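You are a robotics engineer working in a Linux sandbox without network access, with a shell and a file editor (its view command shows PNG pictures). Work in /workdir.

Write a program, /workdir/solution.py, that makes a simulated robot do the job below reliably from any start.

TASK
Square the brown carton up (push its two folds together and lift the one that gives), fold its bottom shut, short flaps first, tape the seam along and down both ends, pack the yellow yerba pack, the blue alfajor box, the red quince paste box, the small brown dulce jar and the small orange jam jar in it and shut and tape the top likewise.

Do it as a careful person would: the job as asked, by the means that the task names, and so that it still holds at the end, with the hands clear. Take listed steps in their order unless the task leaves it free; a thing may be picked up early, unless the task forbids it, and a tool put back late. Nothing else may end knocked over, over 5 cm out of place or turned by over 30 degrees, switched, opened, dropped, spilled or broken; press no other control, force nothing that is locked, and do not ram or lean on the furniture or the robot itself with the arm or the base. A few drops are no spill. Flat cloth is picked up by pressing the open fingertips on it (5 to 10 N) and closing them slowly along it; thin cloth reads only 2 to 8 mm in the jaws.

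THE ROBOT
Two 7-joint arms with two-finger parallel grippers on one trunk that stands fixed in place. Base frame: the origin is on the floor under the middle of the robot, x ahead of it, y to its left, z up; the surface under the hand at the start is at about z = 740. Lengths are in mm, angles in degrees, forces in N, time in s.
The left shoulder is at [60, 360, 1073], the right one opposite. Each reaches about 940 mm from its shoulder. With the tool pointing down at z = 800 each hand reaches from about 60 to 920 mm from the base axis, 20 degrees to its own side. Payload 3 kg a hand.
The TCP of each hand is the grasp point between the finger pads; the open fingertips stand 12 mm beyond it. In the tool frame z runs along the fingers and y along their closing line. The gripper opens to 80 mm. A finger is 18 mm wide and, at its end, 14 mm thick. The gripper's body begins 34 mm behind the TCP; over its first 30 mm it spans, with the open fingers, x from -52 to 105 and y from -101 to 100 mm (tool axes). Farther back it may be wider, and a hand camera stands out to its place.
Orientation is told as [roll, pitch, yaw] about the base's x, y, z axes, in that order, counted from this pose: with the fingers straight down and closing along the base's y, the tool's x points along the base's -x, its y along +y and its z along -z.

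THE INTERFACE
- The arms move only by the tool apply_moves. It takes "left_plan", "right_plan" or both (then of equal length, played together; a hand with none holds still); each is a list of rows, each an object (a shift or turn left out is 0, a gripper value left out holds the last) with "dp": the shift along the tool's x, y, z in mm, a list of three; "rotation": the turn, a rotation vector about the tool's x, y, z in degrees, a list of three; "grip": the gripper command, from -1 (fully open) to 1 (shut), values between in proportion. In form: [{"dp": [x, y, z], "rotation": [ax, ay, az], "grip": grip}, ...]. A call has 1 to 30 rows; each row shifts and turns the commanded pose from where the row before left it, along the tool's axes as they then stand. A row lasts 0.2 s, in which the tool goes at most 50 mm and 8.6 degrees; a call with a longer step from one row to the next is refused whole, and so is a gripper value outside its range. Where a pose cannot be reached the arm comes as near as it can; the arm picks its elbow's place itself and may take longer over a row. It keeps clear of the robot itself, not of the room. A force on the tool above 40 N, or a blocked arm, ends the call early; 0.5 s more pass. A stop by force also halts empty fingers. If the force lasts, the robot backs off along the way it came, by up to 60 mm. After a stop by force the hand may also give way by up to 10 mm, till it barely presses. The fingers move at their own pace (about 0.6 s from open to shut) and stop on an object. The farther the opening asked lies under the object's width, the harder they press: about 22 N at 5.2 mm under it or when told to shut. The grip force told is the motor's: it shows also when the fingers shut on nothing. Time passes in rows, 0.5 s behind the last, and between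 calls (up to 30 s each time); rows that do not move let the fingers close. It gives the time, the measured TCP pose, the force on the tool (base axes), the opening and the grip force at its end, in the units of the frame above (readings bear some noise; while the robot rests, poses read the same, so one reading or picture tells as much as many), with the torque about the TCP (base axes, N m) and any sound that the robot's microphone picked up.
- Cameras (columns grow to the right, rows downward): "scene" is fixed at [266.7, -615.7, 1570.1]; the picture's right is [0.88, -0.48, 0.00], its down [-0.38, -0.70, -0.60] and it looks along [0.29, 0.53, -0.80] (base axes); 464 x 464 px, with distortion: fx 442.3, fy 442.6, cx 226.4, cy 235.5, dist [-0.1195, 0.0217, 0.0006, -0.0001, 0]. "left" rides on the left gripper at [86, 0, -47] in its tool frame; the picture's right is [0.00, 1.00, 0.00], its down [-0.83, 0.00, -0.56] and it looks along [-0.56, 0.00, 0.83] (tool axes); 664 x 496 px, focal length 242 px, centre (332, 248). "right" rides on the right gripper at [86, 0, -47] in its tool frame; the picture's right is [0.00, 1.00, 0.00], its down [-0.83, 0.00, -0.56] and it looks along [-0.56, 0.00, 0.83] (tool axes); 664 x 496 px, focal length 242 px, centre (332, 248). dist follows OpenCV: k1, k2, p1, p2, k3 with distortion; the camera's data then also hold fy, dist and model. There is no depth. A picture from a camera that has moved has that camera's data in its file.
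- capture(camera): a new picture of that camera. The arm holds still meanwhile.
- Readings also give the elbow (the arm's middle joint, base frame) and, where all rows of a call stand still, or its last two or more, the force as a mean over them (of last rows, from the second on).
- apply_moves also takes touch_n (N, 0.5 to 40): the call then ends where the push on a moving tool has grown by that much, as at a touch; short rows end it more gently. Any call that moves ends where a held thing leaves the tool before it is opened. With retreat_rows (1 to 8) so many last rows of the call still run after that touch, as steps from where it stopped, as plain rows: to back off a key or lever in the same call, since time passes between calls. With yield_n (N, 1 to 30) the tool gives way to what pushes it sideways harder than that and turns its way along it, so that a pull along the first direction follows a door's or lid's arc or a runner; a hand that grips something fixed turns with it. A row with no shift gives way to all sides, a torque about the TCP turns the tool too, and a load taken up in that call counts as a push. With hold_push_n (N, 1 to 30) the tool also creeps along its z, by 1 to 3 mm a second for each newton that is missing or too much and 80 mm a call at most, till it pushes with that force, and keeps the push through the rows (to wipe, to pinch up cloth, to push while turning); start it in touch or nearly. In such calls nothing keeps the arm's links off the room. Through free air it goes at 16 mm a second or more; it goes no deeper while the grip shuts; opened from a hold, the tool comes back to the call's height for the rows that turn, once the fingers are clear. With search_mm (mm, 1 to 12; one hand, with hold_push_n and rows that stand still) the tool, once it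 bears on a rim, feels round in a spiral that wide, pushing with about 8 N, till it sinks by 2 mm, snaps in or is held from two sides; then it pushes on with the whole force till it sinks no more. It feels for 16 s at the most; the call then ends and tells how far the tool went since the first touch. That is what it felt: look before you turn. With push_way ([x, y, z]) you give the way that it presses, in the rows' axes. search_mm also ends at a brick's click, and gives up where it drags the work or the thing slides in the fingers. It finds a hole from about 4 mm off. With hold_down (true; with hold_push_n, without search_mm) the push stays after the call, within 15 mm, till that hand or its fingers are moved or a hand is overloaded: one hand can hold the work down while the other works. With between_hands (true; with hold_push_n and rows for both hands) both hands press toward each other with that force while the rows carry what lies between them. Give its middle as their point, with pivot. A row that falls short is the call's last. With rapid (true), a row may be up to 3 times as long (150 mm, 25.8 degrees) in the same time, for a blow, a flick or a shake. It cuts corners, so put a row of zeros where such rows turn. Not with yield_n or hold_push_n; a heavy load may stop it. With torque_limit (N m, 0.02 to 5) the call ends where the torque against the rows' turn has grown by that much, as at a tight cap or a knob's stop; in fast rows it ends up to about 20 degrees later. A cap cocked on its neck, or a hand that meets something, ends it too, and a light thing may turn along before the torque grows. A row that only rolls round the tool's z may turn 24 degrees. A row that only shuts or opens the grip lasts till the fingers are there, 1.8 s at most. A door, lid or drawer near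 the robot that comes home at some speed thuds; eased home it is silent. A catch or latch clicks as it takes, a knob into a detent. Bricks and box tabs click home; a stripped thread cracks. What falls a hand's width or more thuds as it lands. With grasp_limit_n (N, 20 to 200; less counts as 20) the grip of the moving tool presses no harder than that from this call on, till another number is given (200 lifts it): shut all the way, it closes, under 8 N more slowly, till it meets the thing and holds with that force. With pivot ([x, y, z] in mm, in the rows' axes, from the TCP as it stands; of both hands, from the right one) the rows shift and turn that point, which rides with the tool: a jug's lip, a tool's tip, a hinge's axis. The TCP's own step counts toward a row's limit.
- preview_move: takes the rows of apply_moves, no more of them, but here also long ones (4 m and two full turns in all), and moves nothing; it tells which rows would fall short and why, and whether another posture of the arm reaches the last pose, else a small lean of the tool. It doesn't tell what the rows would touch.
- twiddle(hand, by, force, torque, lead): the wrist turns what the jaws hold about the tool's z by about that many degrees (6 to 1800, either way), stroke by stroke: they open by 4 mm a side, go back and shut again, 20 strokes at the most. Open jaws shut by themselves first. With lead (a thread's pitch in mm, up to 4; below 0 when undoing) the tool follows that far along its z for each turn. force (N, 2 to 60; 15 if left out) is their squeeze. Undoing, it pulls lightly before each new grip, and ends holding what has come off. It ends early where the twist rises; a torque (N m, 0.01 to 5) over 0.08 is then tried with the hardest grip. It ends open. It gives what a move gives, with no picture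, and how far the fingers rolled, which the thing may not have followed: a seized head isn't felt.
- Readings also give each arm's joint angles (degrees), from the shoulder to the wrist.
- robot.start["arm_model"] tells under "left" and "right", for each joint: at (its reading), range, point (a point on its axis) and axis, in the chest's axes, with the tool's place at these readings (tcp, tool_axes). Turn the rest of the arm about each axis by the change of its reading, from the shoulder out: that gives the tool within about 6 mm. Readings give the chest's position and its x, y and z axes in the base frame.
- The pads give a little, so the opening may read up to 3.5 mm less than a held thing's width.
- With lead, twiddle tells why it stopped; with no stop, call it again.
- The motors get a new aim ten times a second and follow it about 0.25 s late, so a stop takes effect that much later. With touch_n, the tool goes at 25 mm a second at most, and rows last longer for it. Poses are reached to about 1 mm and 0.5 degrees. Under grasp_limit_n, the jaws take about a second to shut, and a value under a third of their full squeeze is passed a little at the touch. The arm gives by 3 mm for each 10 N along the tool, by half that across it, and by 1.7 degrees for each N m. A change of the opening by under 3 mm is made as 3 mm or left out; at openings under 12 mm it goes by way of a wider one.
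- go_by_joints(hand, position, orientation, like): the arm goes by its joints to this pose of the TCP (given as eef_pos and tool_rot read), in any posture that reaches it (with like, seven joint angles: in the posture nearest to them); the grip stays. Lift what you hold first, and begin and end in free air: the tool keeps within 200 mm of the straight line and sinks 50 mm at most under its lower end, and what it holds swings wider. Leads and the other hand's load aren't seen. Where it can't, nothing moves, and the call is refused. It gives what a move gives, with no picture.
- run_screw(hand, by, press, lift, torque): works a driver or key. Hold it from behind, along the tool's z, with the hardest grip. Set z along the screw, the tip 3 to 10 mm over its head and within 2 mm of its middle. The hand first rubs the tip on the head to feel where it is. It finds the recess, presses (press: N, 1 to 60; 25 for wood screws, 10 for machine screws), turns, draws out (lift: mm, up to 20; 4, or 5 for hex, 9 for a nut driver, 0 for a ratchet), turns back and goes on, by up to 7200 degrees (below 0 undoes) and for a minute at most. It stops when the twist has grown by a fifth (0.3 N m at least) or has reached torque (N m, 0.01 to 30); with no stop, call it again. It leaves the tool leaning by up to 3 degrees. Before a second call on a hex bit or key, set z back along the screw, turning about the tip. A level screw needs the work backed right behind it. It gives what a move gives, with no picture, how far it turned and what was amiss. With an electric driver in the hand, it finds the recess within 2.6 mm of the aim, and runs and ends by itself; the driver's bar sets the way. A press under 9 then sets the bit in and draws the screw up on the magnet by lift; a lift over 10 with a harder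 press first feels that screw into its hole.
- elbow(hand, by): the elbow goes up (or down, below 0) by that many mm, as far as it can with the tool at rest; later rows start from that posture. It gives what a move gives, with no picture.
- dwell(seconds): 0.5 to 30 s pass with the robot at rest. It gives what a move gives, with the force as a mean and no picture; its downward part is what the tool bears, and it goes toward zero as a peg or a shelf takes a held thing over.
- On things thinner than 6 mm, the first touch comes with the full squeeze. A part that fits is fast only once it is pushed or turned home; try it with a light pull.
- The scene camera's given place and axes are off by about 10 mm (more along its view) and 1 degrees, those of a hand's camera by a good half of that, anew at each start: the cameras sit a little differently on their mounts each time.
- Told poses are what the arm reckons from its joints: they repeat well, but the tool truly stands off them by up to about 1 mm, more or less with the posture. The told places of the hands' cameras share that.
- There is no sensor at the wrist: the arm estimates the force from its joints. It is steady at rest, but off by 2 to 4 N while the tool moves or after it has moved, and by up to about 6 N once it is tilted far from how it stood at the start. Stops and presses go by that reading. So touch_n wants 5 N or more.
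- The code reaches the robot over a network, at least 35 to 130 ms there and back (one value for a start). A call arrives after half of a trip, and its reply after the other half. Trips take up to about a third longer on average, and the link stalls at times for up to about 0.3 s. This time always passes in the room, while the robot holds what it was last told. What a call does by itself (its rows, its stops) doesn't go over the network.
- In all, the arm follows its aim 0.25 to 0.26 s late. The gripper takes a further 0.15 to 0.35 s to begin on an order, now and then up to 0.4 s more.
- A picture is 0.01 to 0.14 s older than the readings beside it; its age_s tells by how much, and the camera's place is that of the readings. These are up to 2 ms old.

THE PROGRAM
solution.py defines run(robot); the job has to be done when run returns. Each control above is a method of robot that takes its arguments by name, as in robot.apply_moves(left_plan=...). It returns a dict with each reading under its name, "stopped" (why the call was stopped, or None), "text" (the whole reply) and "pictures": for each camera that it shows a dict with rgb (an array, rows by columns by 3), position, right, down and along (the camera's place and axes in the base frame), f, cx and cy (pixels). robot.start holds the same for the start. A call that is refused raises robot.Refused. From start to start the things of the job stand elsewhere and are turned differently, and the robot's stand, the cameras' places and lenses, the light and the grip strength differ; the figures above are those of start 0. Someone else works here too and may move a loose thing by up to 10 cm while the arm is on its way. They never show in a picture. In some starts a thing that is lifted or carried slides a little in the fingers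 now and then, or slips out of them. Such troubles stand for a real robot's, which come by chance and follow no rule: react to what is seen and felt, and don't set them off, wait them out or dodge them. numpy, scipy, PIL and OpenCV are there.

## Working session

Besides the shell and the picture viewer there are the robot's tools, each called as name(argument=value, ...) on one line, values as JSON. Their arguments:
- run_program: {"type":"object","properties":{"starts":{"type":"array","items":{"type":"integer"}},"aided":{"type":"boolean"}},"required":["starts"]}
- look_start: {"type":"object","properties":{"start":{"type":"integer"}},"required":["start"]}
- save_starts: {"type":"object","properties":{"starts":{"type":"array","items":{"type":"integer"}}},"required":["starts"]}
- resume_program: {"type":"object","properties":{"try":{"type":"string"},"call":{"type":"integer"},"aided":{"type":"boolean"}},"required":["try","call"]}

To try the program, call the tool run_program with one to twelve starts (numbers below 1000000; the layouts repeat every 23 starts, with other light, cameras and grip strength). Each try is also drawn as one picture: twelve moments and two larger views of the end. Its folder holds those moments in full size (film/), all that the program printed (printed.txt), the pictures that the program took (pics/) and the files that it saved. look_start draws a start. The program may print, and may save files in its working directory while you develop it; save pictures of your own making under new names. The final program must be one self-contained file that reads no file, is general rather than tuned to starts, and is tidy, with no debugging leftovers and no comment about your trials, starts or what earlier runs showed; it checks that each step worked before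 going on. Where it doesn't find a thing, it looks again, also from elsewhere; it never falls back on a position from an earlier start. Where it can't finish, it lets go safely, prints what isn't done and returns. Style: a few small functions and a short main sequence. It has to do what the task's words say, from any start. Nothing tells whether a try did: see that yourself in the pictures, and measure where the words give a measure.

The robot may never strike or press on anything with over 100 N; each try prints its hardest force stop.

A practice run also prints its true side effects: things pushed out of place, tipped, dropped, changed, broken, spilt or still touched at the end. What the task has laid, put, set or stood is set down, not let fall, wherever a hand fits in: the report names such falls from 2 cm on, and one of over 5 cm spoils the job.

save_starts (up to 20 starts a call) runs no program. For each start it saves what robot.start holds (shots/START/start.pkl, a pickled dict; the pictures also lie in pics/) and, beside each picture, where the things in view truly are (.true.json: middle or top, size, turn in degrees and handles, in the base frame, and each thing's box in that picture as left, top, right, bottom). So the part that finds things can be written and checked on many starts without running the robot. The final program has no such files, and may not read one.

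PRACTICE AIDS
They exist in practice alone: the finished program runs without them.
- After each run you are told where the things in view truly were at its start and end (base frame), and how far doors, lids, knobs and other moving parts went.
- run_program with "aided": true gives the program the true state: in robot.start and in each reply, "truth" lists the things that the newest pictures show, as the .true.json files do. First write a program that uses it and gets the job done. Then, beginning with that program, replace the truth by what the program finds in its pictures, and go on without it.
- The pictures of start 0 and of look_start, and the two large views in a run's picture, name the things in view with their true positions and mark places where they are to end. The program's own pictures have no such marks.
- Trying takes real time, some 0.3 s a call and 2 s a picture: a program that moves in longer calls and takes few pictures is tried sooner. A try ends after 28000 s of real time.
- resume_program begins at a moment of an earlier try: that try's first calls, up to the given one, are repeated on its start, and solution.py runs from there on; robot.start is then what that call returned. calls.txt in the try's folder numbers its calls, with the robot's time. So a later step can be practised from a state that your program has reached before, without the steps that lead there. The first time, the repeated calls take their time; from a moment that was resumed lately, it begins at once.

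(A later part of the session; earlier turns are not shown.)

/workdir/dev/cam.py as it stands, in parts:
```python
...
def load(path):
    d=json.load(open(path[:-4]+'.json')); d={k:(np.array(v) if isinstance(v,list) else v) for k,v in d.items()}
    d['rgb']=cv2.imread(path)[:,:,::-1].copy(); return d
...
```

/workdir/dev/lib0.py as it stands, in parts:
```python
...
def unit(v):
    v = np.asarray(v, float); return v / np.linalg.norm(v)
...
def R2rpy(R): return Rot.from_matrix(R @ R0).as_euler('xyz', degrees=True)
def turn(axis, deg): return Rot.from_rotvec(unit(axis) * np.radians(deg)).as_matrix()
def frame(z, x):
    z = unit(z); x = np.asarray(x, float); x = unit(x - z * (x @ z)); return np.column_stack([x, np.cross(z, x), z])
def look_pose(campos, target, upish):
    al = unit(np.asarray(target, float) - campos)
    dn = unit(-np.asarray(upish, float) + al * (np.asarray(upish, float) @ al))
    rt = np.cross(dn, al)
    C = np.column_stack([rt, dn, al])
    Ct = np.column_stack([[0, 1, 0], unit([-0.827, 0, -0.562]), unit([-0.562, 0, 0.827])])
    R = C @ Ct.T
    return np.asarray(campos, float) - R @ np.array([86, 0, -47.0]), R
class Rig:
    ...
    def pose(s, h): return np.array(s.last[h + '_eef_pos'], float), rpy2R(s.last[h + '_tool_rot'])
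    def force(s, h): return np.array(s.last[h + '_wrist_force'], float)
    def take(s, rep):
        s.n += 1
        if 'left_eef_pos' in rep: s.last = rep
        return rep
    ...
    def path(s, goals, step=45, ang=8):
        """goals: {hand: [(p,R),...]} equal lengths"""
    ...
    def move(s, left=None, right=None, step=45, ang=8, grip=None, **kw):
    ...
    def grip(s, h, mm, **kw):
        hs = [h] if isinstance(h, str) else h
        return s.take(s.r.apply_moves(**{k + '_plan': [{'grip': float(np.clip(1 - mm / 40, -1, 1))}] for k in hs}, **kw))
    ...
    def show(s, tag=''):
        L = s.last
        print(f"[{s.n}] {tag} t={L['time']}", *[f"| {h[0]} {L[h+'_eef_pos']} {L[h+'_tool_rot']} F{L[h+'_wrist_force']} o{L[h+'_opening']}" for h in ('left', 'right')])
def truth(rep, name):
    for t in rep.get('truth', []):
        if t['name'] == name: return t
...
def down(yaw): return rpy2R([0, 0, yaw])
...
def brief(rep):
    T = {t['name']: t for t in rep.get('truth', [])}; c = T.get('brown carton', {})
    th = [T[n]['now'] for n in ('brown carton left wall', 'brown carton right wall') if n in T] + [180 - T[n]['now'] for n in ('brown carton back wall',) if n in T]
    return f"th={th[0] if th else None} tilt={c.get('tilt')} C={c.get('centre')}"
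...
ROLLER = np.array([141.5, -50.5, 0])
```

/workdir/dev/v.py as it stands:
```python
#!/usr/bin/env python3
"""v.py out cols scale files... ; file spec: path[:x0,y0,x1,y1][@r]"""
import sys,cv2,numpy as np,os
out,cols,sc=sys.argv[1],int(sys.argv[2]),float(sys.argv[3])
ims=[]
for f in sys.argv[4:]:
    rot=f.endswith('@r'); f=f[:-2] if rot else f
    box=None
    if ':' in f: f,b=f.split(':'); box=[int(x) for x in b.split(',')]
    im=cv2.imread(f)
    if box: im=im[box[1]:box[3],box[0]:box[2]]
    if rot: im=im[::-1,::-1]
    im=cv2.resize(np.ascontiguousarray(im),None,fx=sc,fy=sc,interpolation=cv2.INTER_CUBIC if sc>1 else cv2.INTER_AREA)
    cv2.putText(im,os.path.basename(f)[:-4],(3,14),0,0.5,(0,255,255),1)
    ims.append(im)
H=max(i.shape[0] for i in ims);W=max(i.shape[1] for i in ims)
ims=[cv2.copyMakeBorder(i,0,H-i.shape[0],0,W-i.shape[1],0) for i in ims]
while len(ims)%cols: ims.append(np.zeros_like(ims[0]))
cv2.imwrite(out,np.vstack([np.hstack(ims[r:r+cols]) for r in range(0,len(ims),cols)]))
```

View /workdir/dev/a.png

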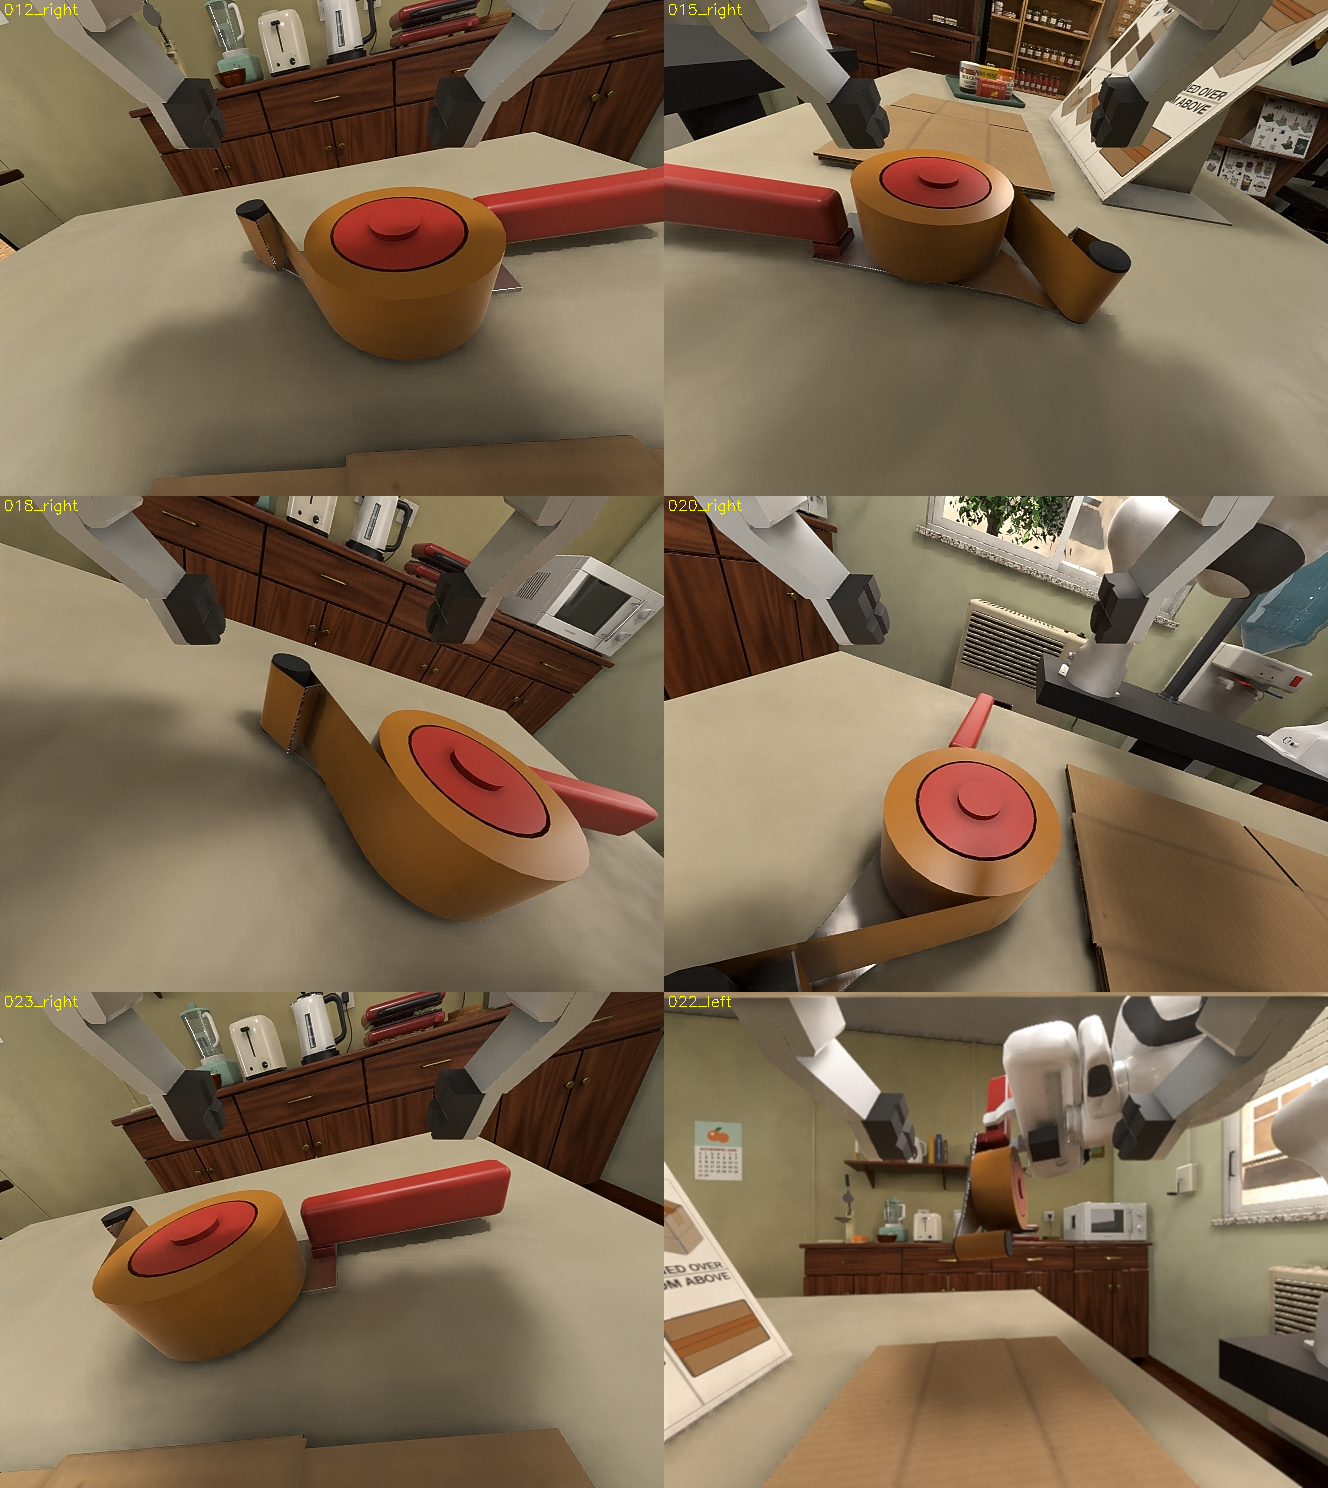

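```bash
cd /workdir; cat > dev/kin.py <<'EOF'
import numpy as np, pickle, sys
sys.path.insert(0,'/workdir/dev')
from lib0 import *
_S=pickle.load(open('/workdir/shots/2/start.pkl','rb'))
def rodr(a,t):
    K=np.array([[0,-a[2],a[1]],[a[2],0,-a[0]],[-a[1],a[0],0]]); return np.eye(3)+np.sin(t)*K+(1-np.cos(t))*K@K
class Arm:
    def __init__(s,h,S=_S):
        m=S['arm_model'][h]; s.h=h
        s.at=np.radians(m['at']); s.ax=np.array([unit(a) for a in m['axis']]); s.pt=np.array(m['point'])+[0,0,1073]
        s.rng=np.radians(m['range']); s.tcp=np.array(m['tcp'])+[0,0,1073]; s.R=np.array(m['tool_axes']).T
        u,_,v=np.linalg.svd(s.R); s.R=u@v
        s.mid=s.rng.mean(1); s.half=(s.rng[:,1]-s.rng[:,0])/2
    def fk(s,q):
        R=np.eye(3); t=np.zeros(3); A=[];P=[]
        for i in range(7):
            a=R@s.ax[i]; p=R@s.pt[i]+t; A.append(a);P.append(p)
            Q=rodr(a,q[i]-s.at[i]); R=Q@R; t=Q@(t-p)+p
        return R@s.tcp+t,R@s.R,np.array(A),np.array(P)
    def margin(s,q): return np.degrees(np.minimum(q-s.rng[:,0],s.rng[:,1]-q))
    def ik(s,p,R,q,it=60,null=0.3):
        q=q.copy()
        for k in range(it):
            pp,RR,A,P=s.fk(q)
            e=np.r_[(p-pp)/300,Rot.from_matrix(R@RR.T).as_rotvec()]
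            J=np.vstack([np.cross(A,pp-P).T/300,A.T])
            Ji=J.T@np.linalg.inv(J@J.T+1e-4*np.eye(6))
            x=(q-s.mid)/s.half
            g=-x**5/s.half*null*(k<it-5)
            dq=Ji@e+(np.eye(7)-Ji@J)@g
            n=np.abs(dq).max()
            if n>0.3: dq*=0.3/n
            q=np.clip(q+dq,s.rng[:,0],s.rng[:,1])
        pp,RR,A,P=s.fk(q)
        return q,np.linalg.norm(p-pp)+np.degrees(Rot.from_matrix(R@RR.T).magnitude())
    def follow(s,poses,q=None,step=40,ang=8,it=8,show=True,null=0.3):
        q=s.at.copy() if q is None else q; p,R=s.fk(q)[:2]; out=[]
        for w in poses:
            t,T=w[:2]
            rv=Rot.from_matrix(R.T@T).as_rotvec(); n=max(1,int(np.ceil(np.linalg.norm(t-p)/step)),int(np.ceil(np.degrees(np.linalg.norm(rv))/ang)))
            worst=999;err=0
            for i in range(1,n+1):
                q,e=s.ik(p+(t-p)*i/n,R@Rot.from_rotvec(rv*i/n).as_matrix(),q,it,null); worst=min(worst,s.margin(q).min()); err=max(err,e)
            p,R=t,T; out.append((q,worst,err))
            if show:
                P=s.fk(q)[3]; print(s.h[0],w[2] if len(w)>2 else '',np.round(t),np.round(np.degrees(q)),'m%.0f e%.1f'%(worst,err),'elb',np.round(P[3]),'wr',np.round(P[4]))
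        return out
L=Arm('left');Rr=Arm('right')
EOF
cat > dev/k1.py <<'EOF'
from kin import *
np.set_printoptions(suppress=True,linewidth=200)
for lam in (0,30,45):
    l=np.radians(lam); Tg=frame([np.sin(l),0,-np.cos(l)],[np.cos(l),0,np.sin(l)]); pg=np.array([-55,-17,0.])
    print('lam',lam)
    for c,yaw in (((420,-530,769),22),((700,-660,769),22),((560,-600,769),-13)):
        G=turn(Z,yaw); P=np.array(c)+G@pg; R=G@Tg
        W=[(np.array([450,-400,1000.]),down(90),'mid'),(P+Z*150,R,'above'),(P,R,'grasp'),(P+Z*200,R,'lift')]
        def gp(r,tilt,d=np.array([-1,0,0.])):
            zg=np.cross(Z,d); G=turn(zg,tilt)@np.column_stack([-Z,-d,zg])
            return (np.array(r)+G@(pg-ROLLER),G@Tg,f'tilt{tilt}')
        W+=[gp((680,-150,960),0),gp((640,-150,870),0),gp((640,-150,940),0),gp((400,-150,940),30),gp((365,-150,870),55),gp((365,-150,790),65)]
        o=Rr.follow(W,show=c[0]==560)
        print([(round(w),round(e,1)) for q,w,e in o])
EOF
cd dev; python3 k1.py
```

```text
lam 0
[(21, np.float64(0.0)), (7, np.float64(0.0)), (10, np.float64(0.0)), (11, np.float64(0.0)), (18, np.float64(0.0)), (37, np.float64(0.0)), (40, np.float64(0.0)), (1, np.float64(0.0)), (0, np.float64(308.6)), (0, np.float64(444.3))]
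[(21, np.float64(0.0)), (0, np.float64(9.2)), (0, np.float64(3.2)), (2, np.float64(0.0)), (9, np.float64(0.0)), (43, np.float64(0.0)), (46, np.float64(0.0)), (1, np.float64(0.0)), (0, np.float64(257.5)), (0, np.float64(269.1))]
r mid [ 450. -400. 1000.] [ 13. -23. -19. 153. -10.  49. -89.] m21 e0.0 elb [  17. -398. 1395.] wr [ 362. -402. 1207.]
r above [ 503. -604.  919.] [  14.    9.  -43.  136.    9.   38. -203.] m6 e0.0 elb [ 177. -388. 1376.] wr [ 431. -553. 1126.]
r grasp [ 503. -604.  769.] [ -14.   28.  -12.  134.   18.   19. -209.] m0 e0.8 elb [ 271. -430. 1312.] wr [ 437. -545.  976.]
r lift [ 503. -604.  969.] [ -17.    1.  -12.  134.    0.   45. -196.] m5 e0.0 elb [ 136. -401. 1388.] wr [ 426. -561. 1176.]
r tilt0 [ 714. -150. 1156.] [  -8.   25.   10.   96.   87.   87. -121.] m17 e0.0 elb [ 266. -374. 1326.] wr [ 638. -357. 1201.]
r tilt0 [ 674. -150. 1066.] [  -9.   26.   10.  107.   87.   86. -132.] m67 e0.0 elb [ 269. -377. 1323.] wr [ 609. -357. 1126.]
r tilt0 [ 674. -150. 1136.] [  -9.   20.   11.  106.   88.   87. -126.] m67 e0.0 elb [ 242. -374. 1344.] wr [ 602. -357. 1188.]
r tilt30 [ 331. -150. 1127.] [  -9.  -41.    9.  171.   93.   95. -160.] m3 e0.0 elb [ -84. -325. 1364.] wr [ 263. -357. 1183.]
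r tilt55 [ 223. -150. 1010.] [  10.  -99.   11.  174.  101.   86. -154.] m0 e335.6 elb [-263. -400. 1103.] wr [  78. -317. 1280.]
r tilt65 [ 201. -150.  903.] [ 164.  -63.  107.  174.  164.  -33. -125.] m0 e504.0 elb [ 319. -517. 1195.] wr [ -17. -542.  994.]
[(21, np.float64(0.0)), (6, np.float64(0.0)), (0, np.float64(0.8)), (5, np.float64(0.0)), (17, np.float64(0.0)), (67, np.float64(0.0)), (67, np.float64(0.0)), (3, np.float64(0.0)), (0, np.float64(335.6)), (0, np.float64(504.0))]
lam 30
[(21, np.float64(0.0)), (4, np.float64(0.0)), (7, np.float64(0.0)), (4, np.float64(0.0)), (13, np.float64(0.0)), (39, np.float64(0.0)), (43, np.float64(0.0)), (0, np.float64(71.1)), (0, np.float64(466.2)), (0, np.float64(364.7))]
[(21, np.float64(0.0)), (0, np.float64(24.9)), (0, np.float64(0.3)), (1, np.float64(0.0)), (12, np.float64(0.0)), (48, np.float64(0.0)), (51, np.float64(0.0)), (0, np.float64(77.8)), (0, np.float64(309.6)), (0, np.float64(407.4))]
r mid [ 450. -400. 1000.] [ 13. -23. -19. 153. -10.  49. -89.] m21 e0.0 elb [  17. -398. 1395.] wr [ 362. -402. 1207.]
r above [ 503. -604.  919.] [  81.  -12. -114.  153.   -4.   -6. -199.] m10 e0.0 elb [ 120. -467. 1376.] wr [ 338. -537. 1057.]
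r grasp [ 503. -604.  769.] [ 126.  -36. -159.  146.   -3.  -27. -204.] m5 e0.0 elb [ 229. -543. 1284.] wr [ 342. -530.  908.]
r lift [ 503. -604.  969.] [  45.  -16.  -82.  151.  -33.    5. -175.] m7 e0.0 elb [  64. -472. 1380.] wr [ 326. -571. 1104.]
r tilt0 [ 714. -150. 1156.] [ 130.  -42. -106.   95.   22.   56.  -88.] m25 e0.0 elb [ 266. -485. 1294.] wr [ 626. -331. 1257.]
r tilt0 [ 674. -150. 1066.] [ 123.  -45. -103.  111.   21.   45.  -95.] m37 e0.0 elb [ 258. -515. 1281.] wr [ 586. -326. 1176.]
r tilt0 [ 674. -150. 1136.] [120. -42. -98. 107.  22.  50. -89.] m42 e0.0 elb [ 241. -509. 1300.] wr [ 586. -330. 1239.]
r tilt30 [ 331. -150. 1127.] [  55.  -71.  -30.  174.   34.   20. -105.] m0 e61.0 elb [ -67. -610. 1241.] wr [ 208. -330. 1222.]
r tilt55 [ 223. -150. 1010.] [116. -99.  78. 174.  60.  42. -45.] m0 e518.6 elb [ 124. -679. 1040.] wr [-143. -402. 1122.]
r tilt65 [ 201. -150.  903.] [164. -64.  95. 174.  54. 116.  60.] m0 e349.6 elb [ 313. -518. 1206.] wr [ -38. -544. 1032.]
[(21, np.float64(0.0)), (10, np.float64(0.0)), (5, np.float64(0.0)), (7, np.float64(0.0)), (25, np.float64(0.0)), (37, np.float64(0.0)), (42, np.float64(0.0)), (0, np.float64(61.0)), (0, np.float64(518.6)), (0, np.float64(349.6))]
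lam 45
[(21, np.float64(0.0)), (0, np.float64(2.6)), (0, np.float64(1.6)), (0, np.float64(2.8)), (9, np.float64(0.0)), (35, np.float64(0.0)), (41, np.float64(0.0)), (0, np.float64(53.5)), (0, np.float64(303.2)), (0, np.float64(426.9))]
[(21, np.float64(0.0)), (0, np.float64(89.7)), (0, np.float64(91.4)), (0, np.float64(3.9)), (12, np.float64(0.0)), (55, np.float64(0.0)), (57, np.float64(0.0)), (0, np.float64(48.7)), (0, np.float64(327.7)), (0, np.float64(472.2))]
r mid [ 450. -400. 1000.] [ 13. -23. -19. 153. -10.  49. -89.] m21 e0.0 elb [  17. -398. 1395.] wr [ 362. -402. 1207.]
r above [ 503. -604.  919.] [-107.   27.   69.  134. -164.    3.  -52.] m0 e6.6 elb [  85. -546. 1340.] wr [ 381. -648. 1103.]
r grasp [ 503. -604.  769.] [-102.   60.   55.  132. -164.   22.  -80.] m0 e0.2 elb [  63. -664. 1193.] wr [ 351. -658.  927.]
r lift [ 503. -604.  969.] [-123.   30.   80.  138. -129.    2.  -92.] m6 e0.0 elb [  38. -545. 1341.] wr [ 338. -656. 1113.]
r tilt0 [ 714. -150. 1156.] [ 12.  48. -52.  32. -92. -33.  86.] m0 e394.5 elb [ 336. -368. 1247.] wr [ 679. -404. 1435.]
r tilt0 [ 674. -150. 1066.] [ -46.   99.  -63.    6. -128.  -33.  119.] m0 e1003.1 elb [ 219. -632.  987.] wr [ 516. -886.  945.]
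r tilt0 [ 674. -150. 1136.] [-164.   91. -104.    6. -164.  -33.  119.] m0 e1656.0 elb [-266. -370. 1087.] wr [-630. -517. 1068.]
r tilt30 [ 331. -150. 1127.] [-164.   24. -106.    6. -133.  -33.  119.] m0 e1539.9 elb [ -65. -313. 1371.] wr [-216. -399. 1723.]
r tilt55 [ 223. -150. 1010.] [-164.   25. -107.    6. -133.  -33.  119.] m0 e1111.4 elb [ -69. -315. 1369.] wr [-227. -402. 1718.]
r tilt65 [ 201. -150.  903.] [-164.   26. -107.    6. -133.  -33.  119.] m0 e1183.9 elb [ -75. -317. 1367.] wr [-239. -406. 1713.]
[(21, np.float64(0.0)), (0, np.float64(6.6)), (0, np.float64(0.2)), (6, np.float64(0.0)), (0, np.float64(394.5)), (0, np.float64(1003.1)), (0, np.float64(1656.0)), (0, np.float64(1539.9)), (0, np.float64(1111.4)), (0, np.float64(1183.9))]
```

```bash
cd /workdir; cat > dev/lay.py <<'EOF'
import json,glob,numpy as np,cv2,os
def things(s):
    T={}
    for f in glob.glob(f'/workdir/shots/{s}/pics/*.true.json'):
        for t in json.load(open(f))['things']: T[t['name']]=t
    f=f'/workdir/runs/006_start{s}/T.json'
    if os.path.exists(f):
        J=json.load(open(f))
        for t in (J.values() if isinstance(J,dict) else J): T.setdefault(t['name'],t)
    return T
if __name__=='__main__':
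    tiles=[]
    for s in range(23):
        T=things(s); im=np.full((250,330,3),255,np.uint8)
        def px(p): return (int(round((450-p[1])/4)),int(round((1050-p[0])/4)))
        def rect(c,yaw,x0,x1,y0,y1,col):
            a=np.radians(yaw);u=np.array([np.cos(a),np.sin(a)]);v=np.array([-u[1],u[0]])
            cv2.polylines(im,[np.array([px(np.array(c[:2])+u*x+v*y) for x,y in ((x0,y0),(x1,y0),(x1,y1),(x0,y1))])],True,col,1)
        for x in range(200,1001,200): cv2.line(im,px((x,450)),px((x,-900)),(230,230,230))
        cv2.line(im,px((0,0)),px((1100,0)),(230,230,230))
        for y in (360,-360): cv2.circle(im,px((60,y)),15,(0,0,0),1)
        row=[s]
        for n,t in T.items():
            if n=='brown carton': rect(t['centre'],t['yaw'],-120,280,-130,130,(0,80,160)); row.append(('C',t['centre'][:2],t['yaw']))
            elif n in('green parts tray','carton leaflet','red tape gun','yellow yerba pack','blue alfajor box','red quince paste box','small brown dulce jar','small orange jam jar'):
                a,b=t['size'][:2]; rect(t['centre'],t['yaw'],-a/2,a/2,-b/2,b/2,{'g':(0,150,0),'c':(150,0,150),'r':(0,0,255)}.get(n[0],(200,100,0)))
                if n in('carton leaflet',): row.append((n[:3],t['centre'][:2],t['yaw']))
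        cv2.putText(im,str(s),(3,14),0,0.5,(0,0,0),1); cv2.rectangle(im,(0,0),(329,249),(0,0,0)); tiles.append(im)
    tiles.append(np.zeros_like(im))
    cv2.imwrite('/workdir/dev/a.png',np.vstack([np.hstack(tiles[i:i+4]) for i in range(0,24,4)]))
EOF
python3 dev/lay.py
```

```text
(no output)
```

View /workdir/dev/a.png

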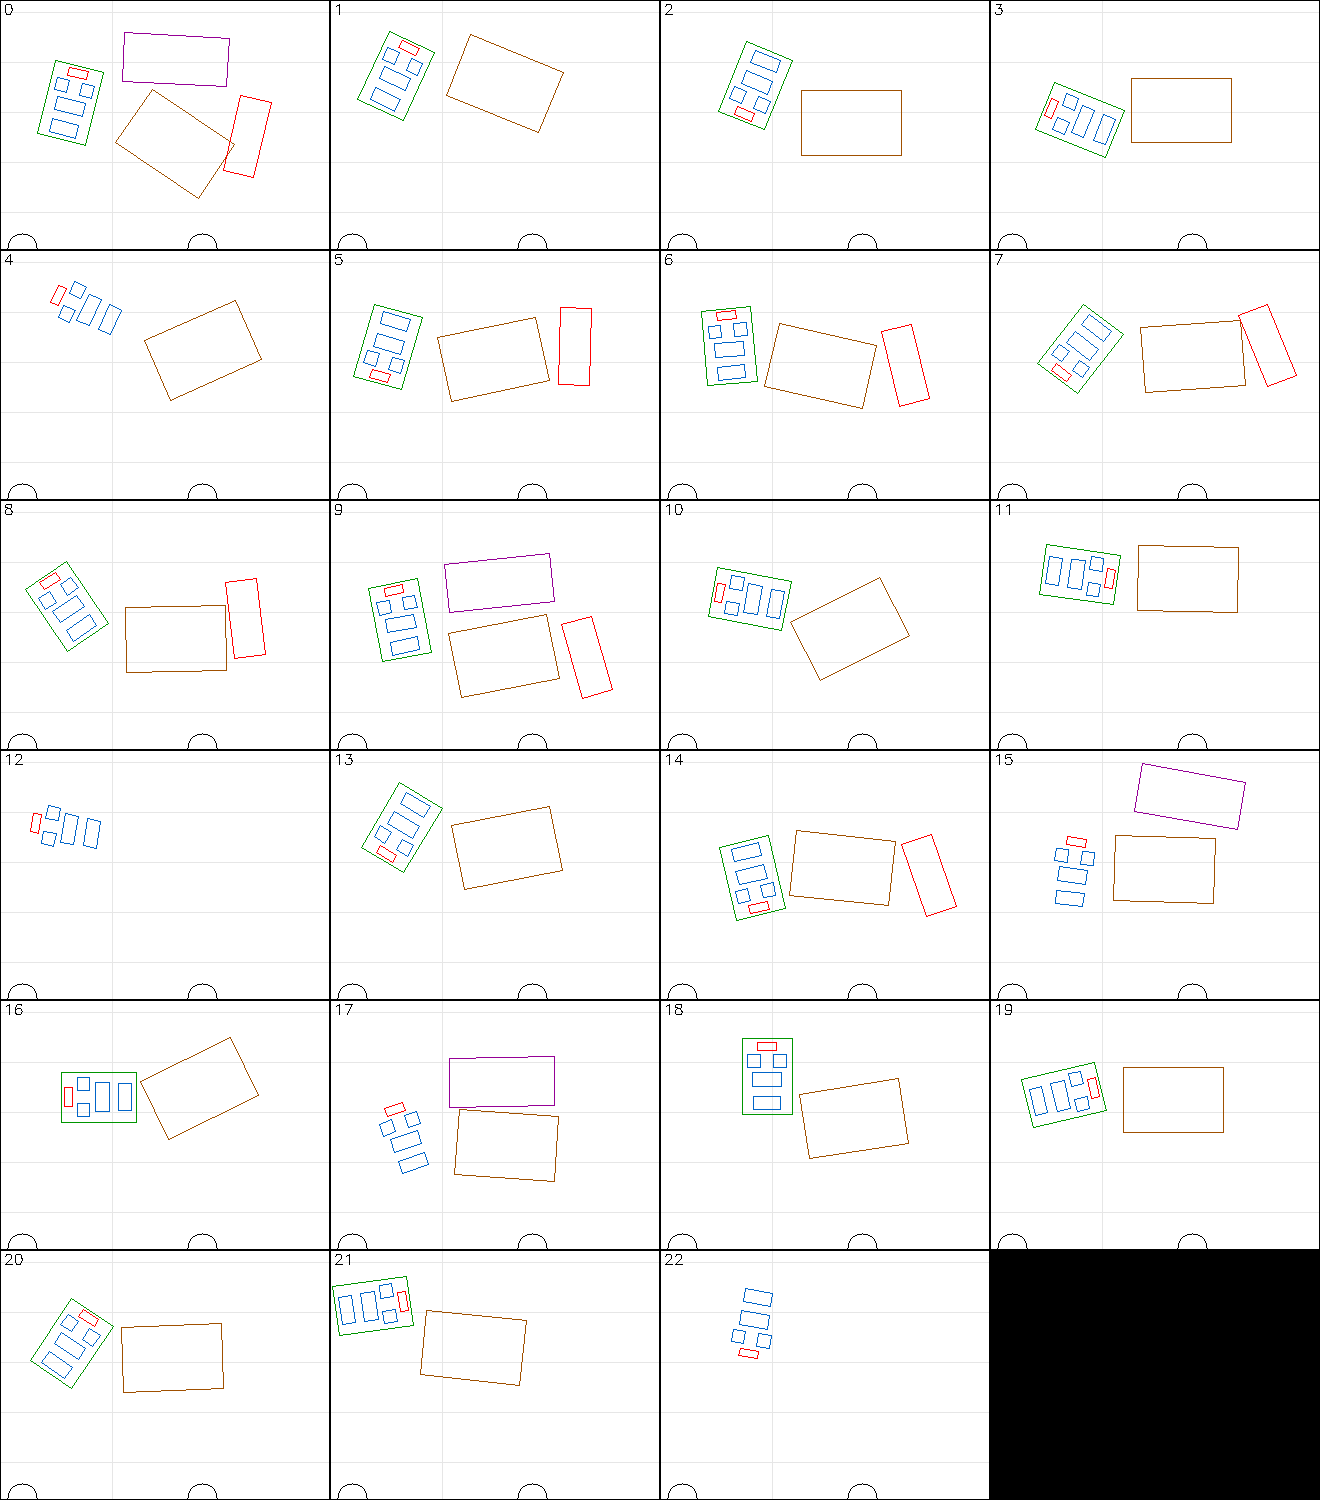

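```bash
cd /workdir; cat > dev/aik.py <<'EOF'
import numpy as np
LO=np.array([-164,-99,-164,6,-164,-33,-209.]); HI=np.array([164,99,164,174,164,179,119.])
def _n(v): return v/np.linalg.norm(v,axis=-1,keepdims=True)
def _d(a,b): return (a*b).sum(-1)
def _ang(a,b,ax): return np.degrees(np.arctan2(_d(np.cross(a,b),ax),_d(a,b)))
def postures(h,p,R,q7=np.arange(-208,119,3.)):
    """all postures (n,7), elbows (n,3), wrists (n,3) that reach the pose"""
    M=np.array([1,-1. if h=='left' else 1,1]); p=p*M; x=R[:,0]*M; z=R[:,2]*M; y=np.cross(z,x)
    S=np.array([60,-360,1073.]); t=np.radians(q7)[:,None]
    x6=-(x*np.cos(t)-y*np.sin(t)); a6=np.cross(x6,z)
    W=p-207*z-88*x6; D=W-S; r=np.linalg.norm(D,axis=1)
    l1,l2=np.hypot(316,82.5),np.hypot(384,82.5); b1,b2=np.arctan2(82.5,316),np.arctan2(82.5,384)
    with np.errstate(invalid='ignore'):
        q4=np.degrees(2*np.pi-np.arccos((l1*l1+l2*l2-r*r)/(2*l1*l2))-(np.pi-b1-b2)*0)-180
        q4=180-np.degrees(np.arccos((l1*l1+l2*l2-r*r)/(2*l1*l2)))+np.degrees(b1+b2)
        g=np.arccos((l2*l2+r*r-l1*l1)/(2*l2*r))+b2
        e1=_n(D-a6*_d(D,a6)[:,None]); e2=np.cross(a6,e1); c=np.cos(g)*r/_d(D,e1); s=np.sqrt(1-c*c)
    out=[];E=[];Ws=[]
    for sg in (1,-1):
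        a5=e1*c[:,None]+sg*e2*s[:,None]; a4=_n(np.cross(D,a5)); k=np.radians(q4)[:,None]
        a3=a5*np.cos(k)-np.cross(a4,a5)*np.sin(k); el=S+316*a3+82.5*np.cross(a4,a3)
        q5=_ang(a4,a6,a5); q6=_ang(a5,z[None],a6)
        for fl in (1,-1):
            q2=fl*np.degrees(np.arccos(np.clip(a3[:,2],-1,1))); q1=np.arctan2(fl*a3[:,1],fl*a3[:,0])
            a2=np.column_stack([-np.sin(q1),np.cos(q1),0*q1])
            out.append(np.column_stack([np.degrees(q1),q2,_ang(a2,a4,a3),q4,q5,q6,q7]));E.append(el*M);Ws.append(W*M)
    Q=np.vstack(out);E=np.vstack(E);Ws=np.vstack(Ws)
    ok=((Q>LO)&(Q<HI)).all(1)
    return Q[ok],E[ok],Ws[ok]
def margin(Q): return np.minimum(Q-LO,HI-Q).min(-1)
if __name__=='__main__':
    from kin import *
    np.set_printoptions(suppress=True,precision=1,linewidth=200)
    for A in (L,Rr):
        for q in ([10,20,-30,120,40,50,-60],[-40,-30,50,100,-100,10,40]):
            p,R,_,P=A.fk(np.radians(q)); Q,E,W=postures(A.h,p,R,np.array([float(q[6])])); print(q,P[3],P[4]); print(np.c_[Q,E,W])
EOF
cd dev; python3 aik.py
```

```text
[10, 20, -30, 120, 40, 50, -60] [ 239.7  370.2 1345.5] [ 531.1  508.5 1121.5]
[[  10.    20.   -30.   120.    40.    50.   -60.   239.6  370.2 1345.6  531.   508.6 1121.5]]
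[-40, -30, 50, 100, -100, 10, 40] [  14.8  239.6 1373.1] [ 369.8  145.  1511.9]
[[ 117.1   48.1 -128.1  100.   -80.    -9.6   40.    26.   151.3 1321.9  369.7  144.9 1511.9]
 [ -62.9  -48.1   51.9  100.   -80.    -9.6   40.    26.   151.3 1321.9  369.7  144.9 1511.9]
 [ 140.1   30.  -130.   100.  -100.    10.    40.    14.7  239.7 1373.2  369.7  144.9 1511.9]
 [ -39.9  -30.    50.   100.  -100.    10.    40.    14.7  239.7 1373.2  369.7  144.9 1511.9]]
[10, 20, -30, 120, 40, 50, -60] [ 239.6 -370.2 1345.5] [ 531.1 -508.6 1121.6]
[[  10.    20.   -30.   120.    40.    50.   -60.   239.7 -370.2 1345.5  531.1 -508.6 1121.6]]
[-40, -30, 50, 100, -100, 10, 40] [  14.8 -239.6 1373.2] [ 369.8 -145.  1512. ]
[[ 117.2   48.  -128.1  100.   -80.1   -9.5   40.    26.  -151.7 1322.3  369.8 -144.9 1512. ]
 [ -62.8  -48.    51.9  100.   -80.1   -9.5   40.    26.  -151.7 1322.3  369.8 -144.9 1512. ]
 [ 139.9   30.  -130.   100.   -99.9   10.    40.    14.8 -239.3 1373.1  369.8 -144.9 1512. ]
 [ -40.1  -30.    50.   100.   -99.9   10.    40.    14.8 -239.3 1373.1  369.8 -144.9 1512. ]]
```

```bash
cd /workdir; cat >> dev/lib0.py <<'EOF'

def best_q(h, p, R, near=None):
    Q, E, W = postures(h, p, R)
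    sc = np.minimum(margin(Q), 35) + 0.03 * (E[:, 2] - 1073) - 0.1 * np.abs(Q[:, 2]) - 0.05 * np.abs(Q[:, 0])
    if near is not None: sc = sc - 0.05 * np.abs(Q - near).max(1)
    return Q[np.argmax(sc)]
def joints_to(g, h, p, R, like=None):
    like = best_q(h, p, R) if like is None else like
    rep = g.take(g.r.go_by_joints(hand=h, position=[float(x) for x in p], orientation=[float(x) for x in R2rpy(R)], like=[float(x) for x in like]))
    g.aim[h] = (np.array(p, float), R) if not rep['stopped'] else g.pose(h)
    if rep['stopped']: print('  STOP', rep['stopped'])
    return rep
def names(rep): return [t['name'] for t in rep.get('truth', [])]
EOF
python3 - <<'EOF'
s=open('/workdir/dev/aik.py').read().split("if __name__")[0]
open('/workdir/dev/aik0.py','w').write(s)
EOF
cat > dev/mk.sh <<'EOF'
#!/bin/sh
cd /workdir; cat dev/aik0.py dev/lib0.py "$@" > solution.py
EOF
chmod +x dev/mk.sh
cat > dev/e9.py <<'EOF'
Tg = frame([0, 0, -1], [-1, 0, 0]); pg = np.array([-45, -17, 0.])
def gp(r, tilt, d=np.array([-1, 0, 0.])):
    zg = np.cross(Z, d); G = turn(zg, tilt) @ np.column_stack([-Z, -d, zg])
    return (np.array(r, float) + G @ (pg - ROLLER), G @ Tg)
def slip(g, rep):
    t = truth(rep, 'red tape gun')
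    if not t: return ''
    p, R = g.pose('right'); return 'gun in tool %s' % np.round(R.T @ (np.array(t['centre']) - p), 0)
def run(robot):
    g = Rig(robot)
    g.move(right=look_pose(np.array([520,-560,1020.]),[540,-560,740],[-1,0,0]))
    t = truth(robot.capture(camera='right'), 'red tape gun')
    c = np.array(t['centre']); G = turn(Z, t['yaw'])
    P = c + G @ pg; R = G @ Tg
    g.move(right=(P + Z * 60, R), grip=-0.3)
    g.move(right=(P, R), step=15)
    rep = g.grip('right', 0)
    g.move(right=(P + Z * 300, R), step=30)
    rep = joints_to(g, 'right', *gp((660, -300, 860), 0)); g.show(); print(rep['right_joint angles'])
    RL = turn([1, 0, 0], -35) @ down(-90)
    g.move(left=(np.array([560, -190, 900.]), RL))
    g.move(left=(np.array([560, -190, 775.]), RL), step=30)
    g.move(left=(np.array([560, -190, 745.]), RL), step=5, touch_n=12); g.show()
    g.move(right=gp((660, -300, 775), 0), step=20)
    rep = robot.capture(camera='left'); print(names(rep))
    rep = robot.dwell(seconds=1); F0 = np.array(rep['right_wrist_force']); print(F0, slip(g, rep))
    for z in (768, 765, 763, 761, 759, 757, 755):
        rep = g.move(right=gp((660, -300, z), 0), step=5); F = g.force('right') - F0; print(z, F.round(1), slip(g, rep))
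        if F[2] > 8: break
    robot.capture(camera='left')
    for x in (655, 650, 640, 620, 590, 560, 530):
        rep = g.move(right=gp((x, -300, z), 0), step=5); print(x, (g.force('right') - F0).round(1), rep['right_opening'], slip(g, rep), brief(rep))
        if x in (620, 560): robot.capture(camera='left')
    rep = robot.capture(camera='left'); print(names(rep)); print(rep['text'][-600:])
    robot.capture(camera='scene')
EOF
dev/mk.sh dev/e9.py
```

```text
(no output)
```

run_program(starts=[2], aided=true)

```text
start 2: the program ran to its end; ended at 39 s after 29 calls; force stops 0; side effects: encomienda left is still touched; parcel gun is still touched; picture: runs/013_start2/film.png
truly, at the start (base frame, mm): brown carton middle [560.0, -235.0, 742.0], turned -90.0 degrees; yellow yerba pack middle [721.0, 64.0, 775.0], turned -112.0 degrees; brown carton inside top [515.0, -235.0, 823.0], turned -90.0 degrees; blue alfajor box middle [806.0, 29.0, 771.0], turned -112.0 degrees; red quince paste box middle [596.0, 115.0, 767.0], turned -112.0 degrees; small brown dulce jar middle [671.0, 140.0, 779.0], turned -112.0 degrees; small orange jam jar middle [632.0, 44.0, 779.0], turned -112.0 degrees; brown carton front bottom flap middle [469.0, -235.0, 742.0], turned to 0.0 degrees (shut 90.0, open 0.0); brown carton left bottom flap middle [473.0, -195.0, 748.0], turned to 0.0 degrees (shut 90.0, open 0.0); brown carton back bottom flap middle [469.0, -395.0, 751.0], turned to 0.0 degrees (shut 90.0, open 0.0); brown carton left wall middle [560.0, -195.0, 748.0], turned to 2.0 degrees (shut 90.0, open 0.0); brown carton back wall middle [560.0, -395.0, 751.0], turned to 178.0 degrees (shut 90.0, open 0.0); brown carton front top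 flap middle [651.0, -235.0, 742.0], turned to 0.0 degrees (shut 90.0, open 0.0); brown carton left top flap middle [647.0, -195.0, 748.0], turned to 0.0 degrees (shut 90.0, open 0.0); brown carton back top flap middle [651.0, -395.0, 751.0], turned to 0.0 degrees (shut 90.0, open 0.0); green parts tray middle [709.0, 69.0, 746.0], turned -112.0 degrees
truly, at the end (base frame, mm): brown carton middle [560.0, -235.0, 742.0], turned -90.0 degrees; yellow yerba pack middle [721.0, 64.0, 775.0], turned -112.0 degrees; brown carton inside top [515.0, -235.0, 823.0], turned -90.0 degrees; blue alfajor box middle [806.0, 29.0, 771.0], turned -112.0 degrees; red quince paste box middle [596.0, 115.0, 767.0], turned -112.0 degrees; small brown dulce jar middle [671.0, 140.0, 779.0], turned -112.0 degrees; small orange jam jar middle [632.0, 44.0, 779.0], turned -112.0 degrees; brown carton left wall middle [560.0, -195.0, 748.0], turned to 2.0 degrees (shut 90.0, open 0.0); red tape gun middle [582.0, -299.0, 906.0], turned 164.0 degrees; brown carton left top flap middle [647.0, -195.0, 748.0], turned to 0.0 degrees (shut 90.0, open 0.0); brown carton left bottom flap middle [473.0, -195.0, 748.0], turned to 0.0 degrees (shut 90.0, open 0.0); brown carton front top flap middle [651.0, -235.0, 742.0], turned to 0.0 degrees (shut 90.0, open 0.0); brown carton front bottom flap middle [469.0, -235.0, 742.0], turned to 0.0 degrees (shut 90.0, open 0.0); brown carton back wall middle [560.0, -395.0, 751.0], turned to 178.0 degrees (shut 90.0, open 0.0); brown carton back top flap middle [651.0, -395.0, 751.0], turned to 0.5 degrees (shut 90.0, open 0.0); brown carton back bottom flap middle [469.0, -395.0, 751.0], turned to 0.0 degrees (shut 90.0, open 0.0)
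truly, parts that move: brown carton front bottom flap turns from 90 (shut) to 0 (open) degrees: 0 at the start, 0 to 0 on the way, 0 at the end; brown carton left bottom flap turns from 90 (shut) to 0 (open) degrees: 0 at the start, 0 to 0 on the way, 0 at the end; brown carton back bottom flap turns from 90 (shut) to 0 (open) degrees: 0 at the start, 0 to 0 on the way, 0 at the end; brown carton left wall turns from 90 (shut) to 0 (open) degrees: 2 at the start, 2 to 2 on the way, 2 at the end; brown carton back wall turns from 90 (shut) to 0 (open) degrees: 178 at the start, 178 to 178 on the way, 178 at the end; brown carton front top flap turns from 90 (shut) to 0 (open) degrees: 0 at the start, 0 to 0 on the way, 0 at the end; brown carton left top flap turns from 90 (shut) to 0 (open) degrees: 0 at the start, 0 to 0 on the way, 0 at the end; brown carton back top flap turns from 90 (shut) to 0 (open) degrees: 0 at the start, 0 to 0.5 on the way, 0.5 at the end
ird angle to zero since it is not possible to uniquely determine all angles.
  rep = joints_to(g, 'right', *gp((660, -300, 860), 0)); g.show(); print(rep['right_joint angles'])
[6]  t=14.2 | l [545.4, 163.0, 1073.5] [0.0, 0.0, -0.1] F[-1.5, -0.3, 2.3] o79.9 | r [694.2, -299.6, 1046.3] [117.4, 89.7, 27.5] F[-1.3, 0.3, -4.3] o21.8
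[-31.6, 35.0, 21.3, 97.9, 72.0, 93.0, 49.7]
  STOP 9 stopped in row 4 (left hand): the force on the tool changed by as much as was asked; the commanded pose now lies on the row's line, as far along as the tool got
  short 9 left 20.0 0.1 [19.3, 59.6, 31.4, 93.1, 12.9, 11.7, -70.4]
[9]  t=20.4 | l [561.0, -189.3, 765.0] [-0.1, -35.1, -89.9] F[-1.3, 0.4, 1.4] o79.9 | r [693.8, -299.1, 1046.3] [127.0, 89.9, 37.1] F[0.1, 0.3, -4.2] o21.8
['brown carton', 'yellow yerba pack', 'brown carton inside', 'blue alfajor box', 'red quince paste box', 'small orange jam jar', 'brown carton left wall', 'red tape gun', 'brown carton left top flap', 'brown carton left bottom flap', 'brown carton front top flap', 'brown carton front bottom flap', 'brown carton back wall', 'brown carton back top flap', 'brown carton back bottom flap', 'carton leaflet']
[-0.6  0.5 -3.5] gun in tool [-44.  18.   0.]
768 [-1.7 -0.5  2. ] gun in tool [-44.  18.  -0.]
765 [-0.5 -1.2  0.5] gun in tool [-45.  18.  -0.]
763 [-0.9 -1.2  4.9] gun in tool [-45.  17.  -0.]
761 [-0.4 -1.  10. ] gun in tool [-45.  17.   0.]
655 [ 1.7 -0.3 11.9] 21.8 gun in tool [-45.  18.   0.] th=2.0 tilt=0 C=[560.0, -235.0, 742.0]
650 [ 2.1 -0.3 12.3] 21.8 gun in tool [-45.  17.   0.] th=2.0 tilt=0 C=[560.0, -235.0, 742.0]
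640 [ 2.5 -1.1 11.3] 21.8 gun in tool [-45.  17.  -0.] th=2.0 tilt=0 C=[560.0, -235.0, 742.0]
620 [ 2.6 -0.5 12.3] 21.8 gun in tool [-44.  18.   0.] th=2.0 tilt=0 C=[560.0, -235.0, 742.0]
590 [ 2.   0.1 12.8] 21.8 gun in tool [-45.  18.   0.] th=2.0 tilt=0 C=[560.0, -235.0, 742.0]
560 [ 1.5  0.4 13.6] 21.8 gun in tool [-45.  17.   1.] th=2.0 tilt=0 C=[560.0, -235.0, 742.0]
530 [ 2.8 -1.1 12.9] 21.8 gun in tool [-45.  17.   1.] th=2.0 tilt=0 C=[560.0, -235.0, 742.0]
['brown carton', 'yellow yerba pack', 'brown carton inside', 'blue alfajor box', 'red quince paste box', 'small orange jam jar', 'brown carton left wall', 'red tape gun', 'brown carton left top flap', 'brown carton left bottom flap', 'brown carton front top flap', 'brown carton front bottom flap', 'brown carton back wall', 'brown carton back top flap', 'brown carton back bottom flap', 'brown carton right wall']
taken
```

```bash
cd /workdir; ls runs/013_start2/pics; cat runs/013_start2/calls.txt | cut -c1-100 | tail -20; python3 dev/v.py dev/a.png 2 1.0 $(ls runs/013_start2/pics/*left.png | tail -4 | sed 's/$/@r/')
```

```text
000_left.json
000_left.png
000_right.json
000_right.png
000_scene.json
000_scene.png
002_right.json
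002_right.png
016_left.json
016_left.png
023_left.json
023_left.png
028_left.json
028_left.png
032_left.json
032_left.png
034_left.json
034_left.png
035_scene.json
035_scene.png
10 20.4 s apply_moves
11 22.8 s apply_moves
12 22.9 s capture
13 24.6 s dwell
14 25.6 s apply_moves
15 26.5 s apply_moves
16 27.3 s apply_moves
17 28.2 s apply_moves
18 28.3 s capture
19 29.1 s apply_moves
20 30.0 s apply_moves
21 31.0 s apply_moves
22 32.5 s apply_moves
23 32.6 s capture
24 34.5 s apply_moves
25 36.3 s apply_moves
26 36.4 s capture
27 38.3 s apply_moves
28 38.4 s capture
29 38.5 s capture
```

View /workdir/dev/a.png

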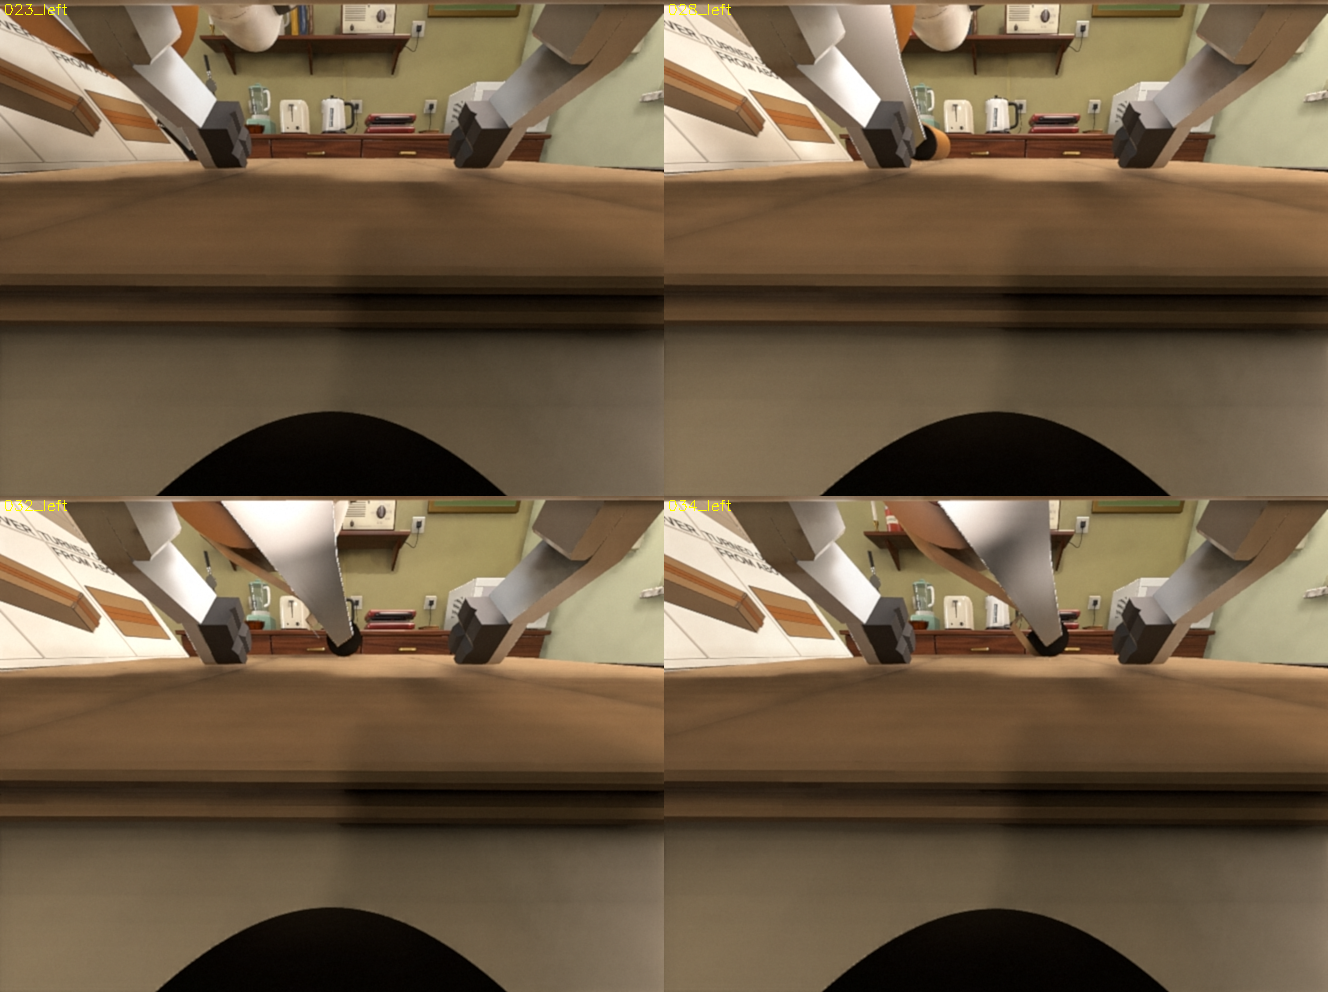

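```bash
cd /workdir; ls runs/013_start2/film; python3 -c "
import cv2
im=cv2.imread('runs/013_start2/film.png'); print(im.shape)
"
```

```text
00_0s.png
01_5s.png
02_5s.png
03_11s.png
04_17s.png
05_23s.png
06_23s.png
07_28s.png
08_34s.png
09_39s.png
10_39s.png
11_39s.png
(1000, 1280, 3)
```

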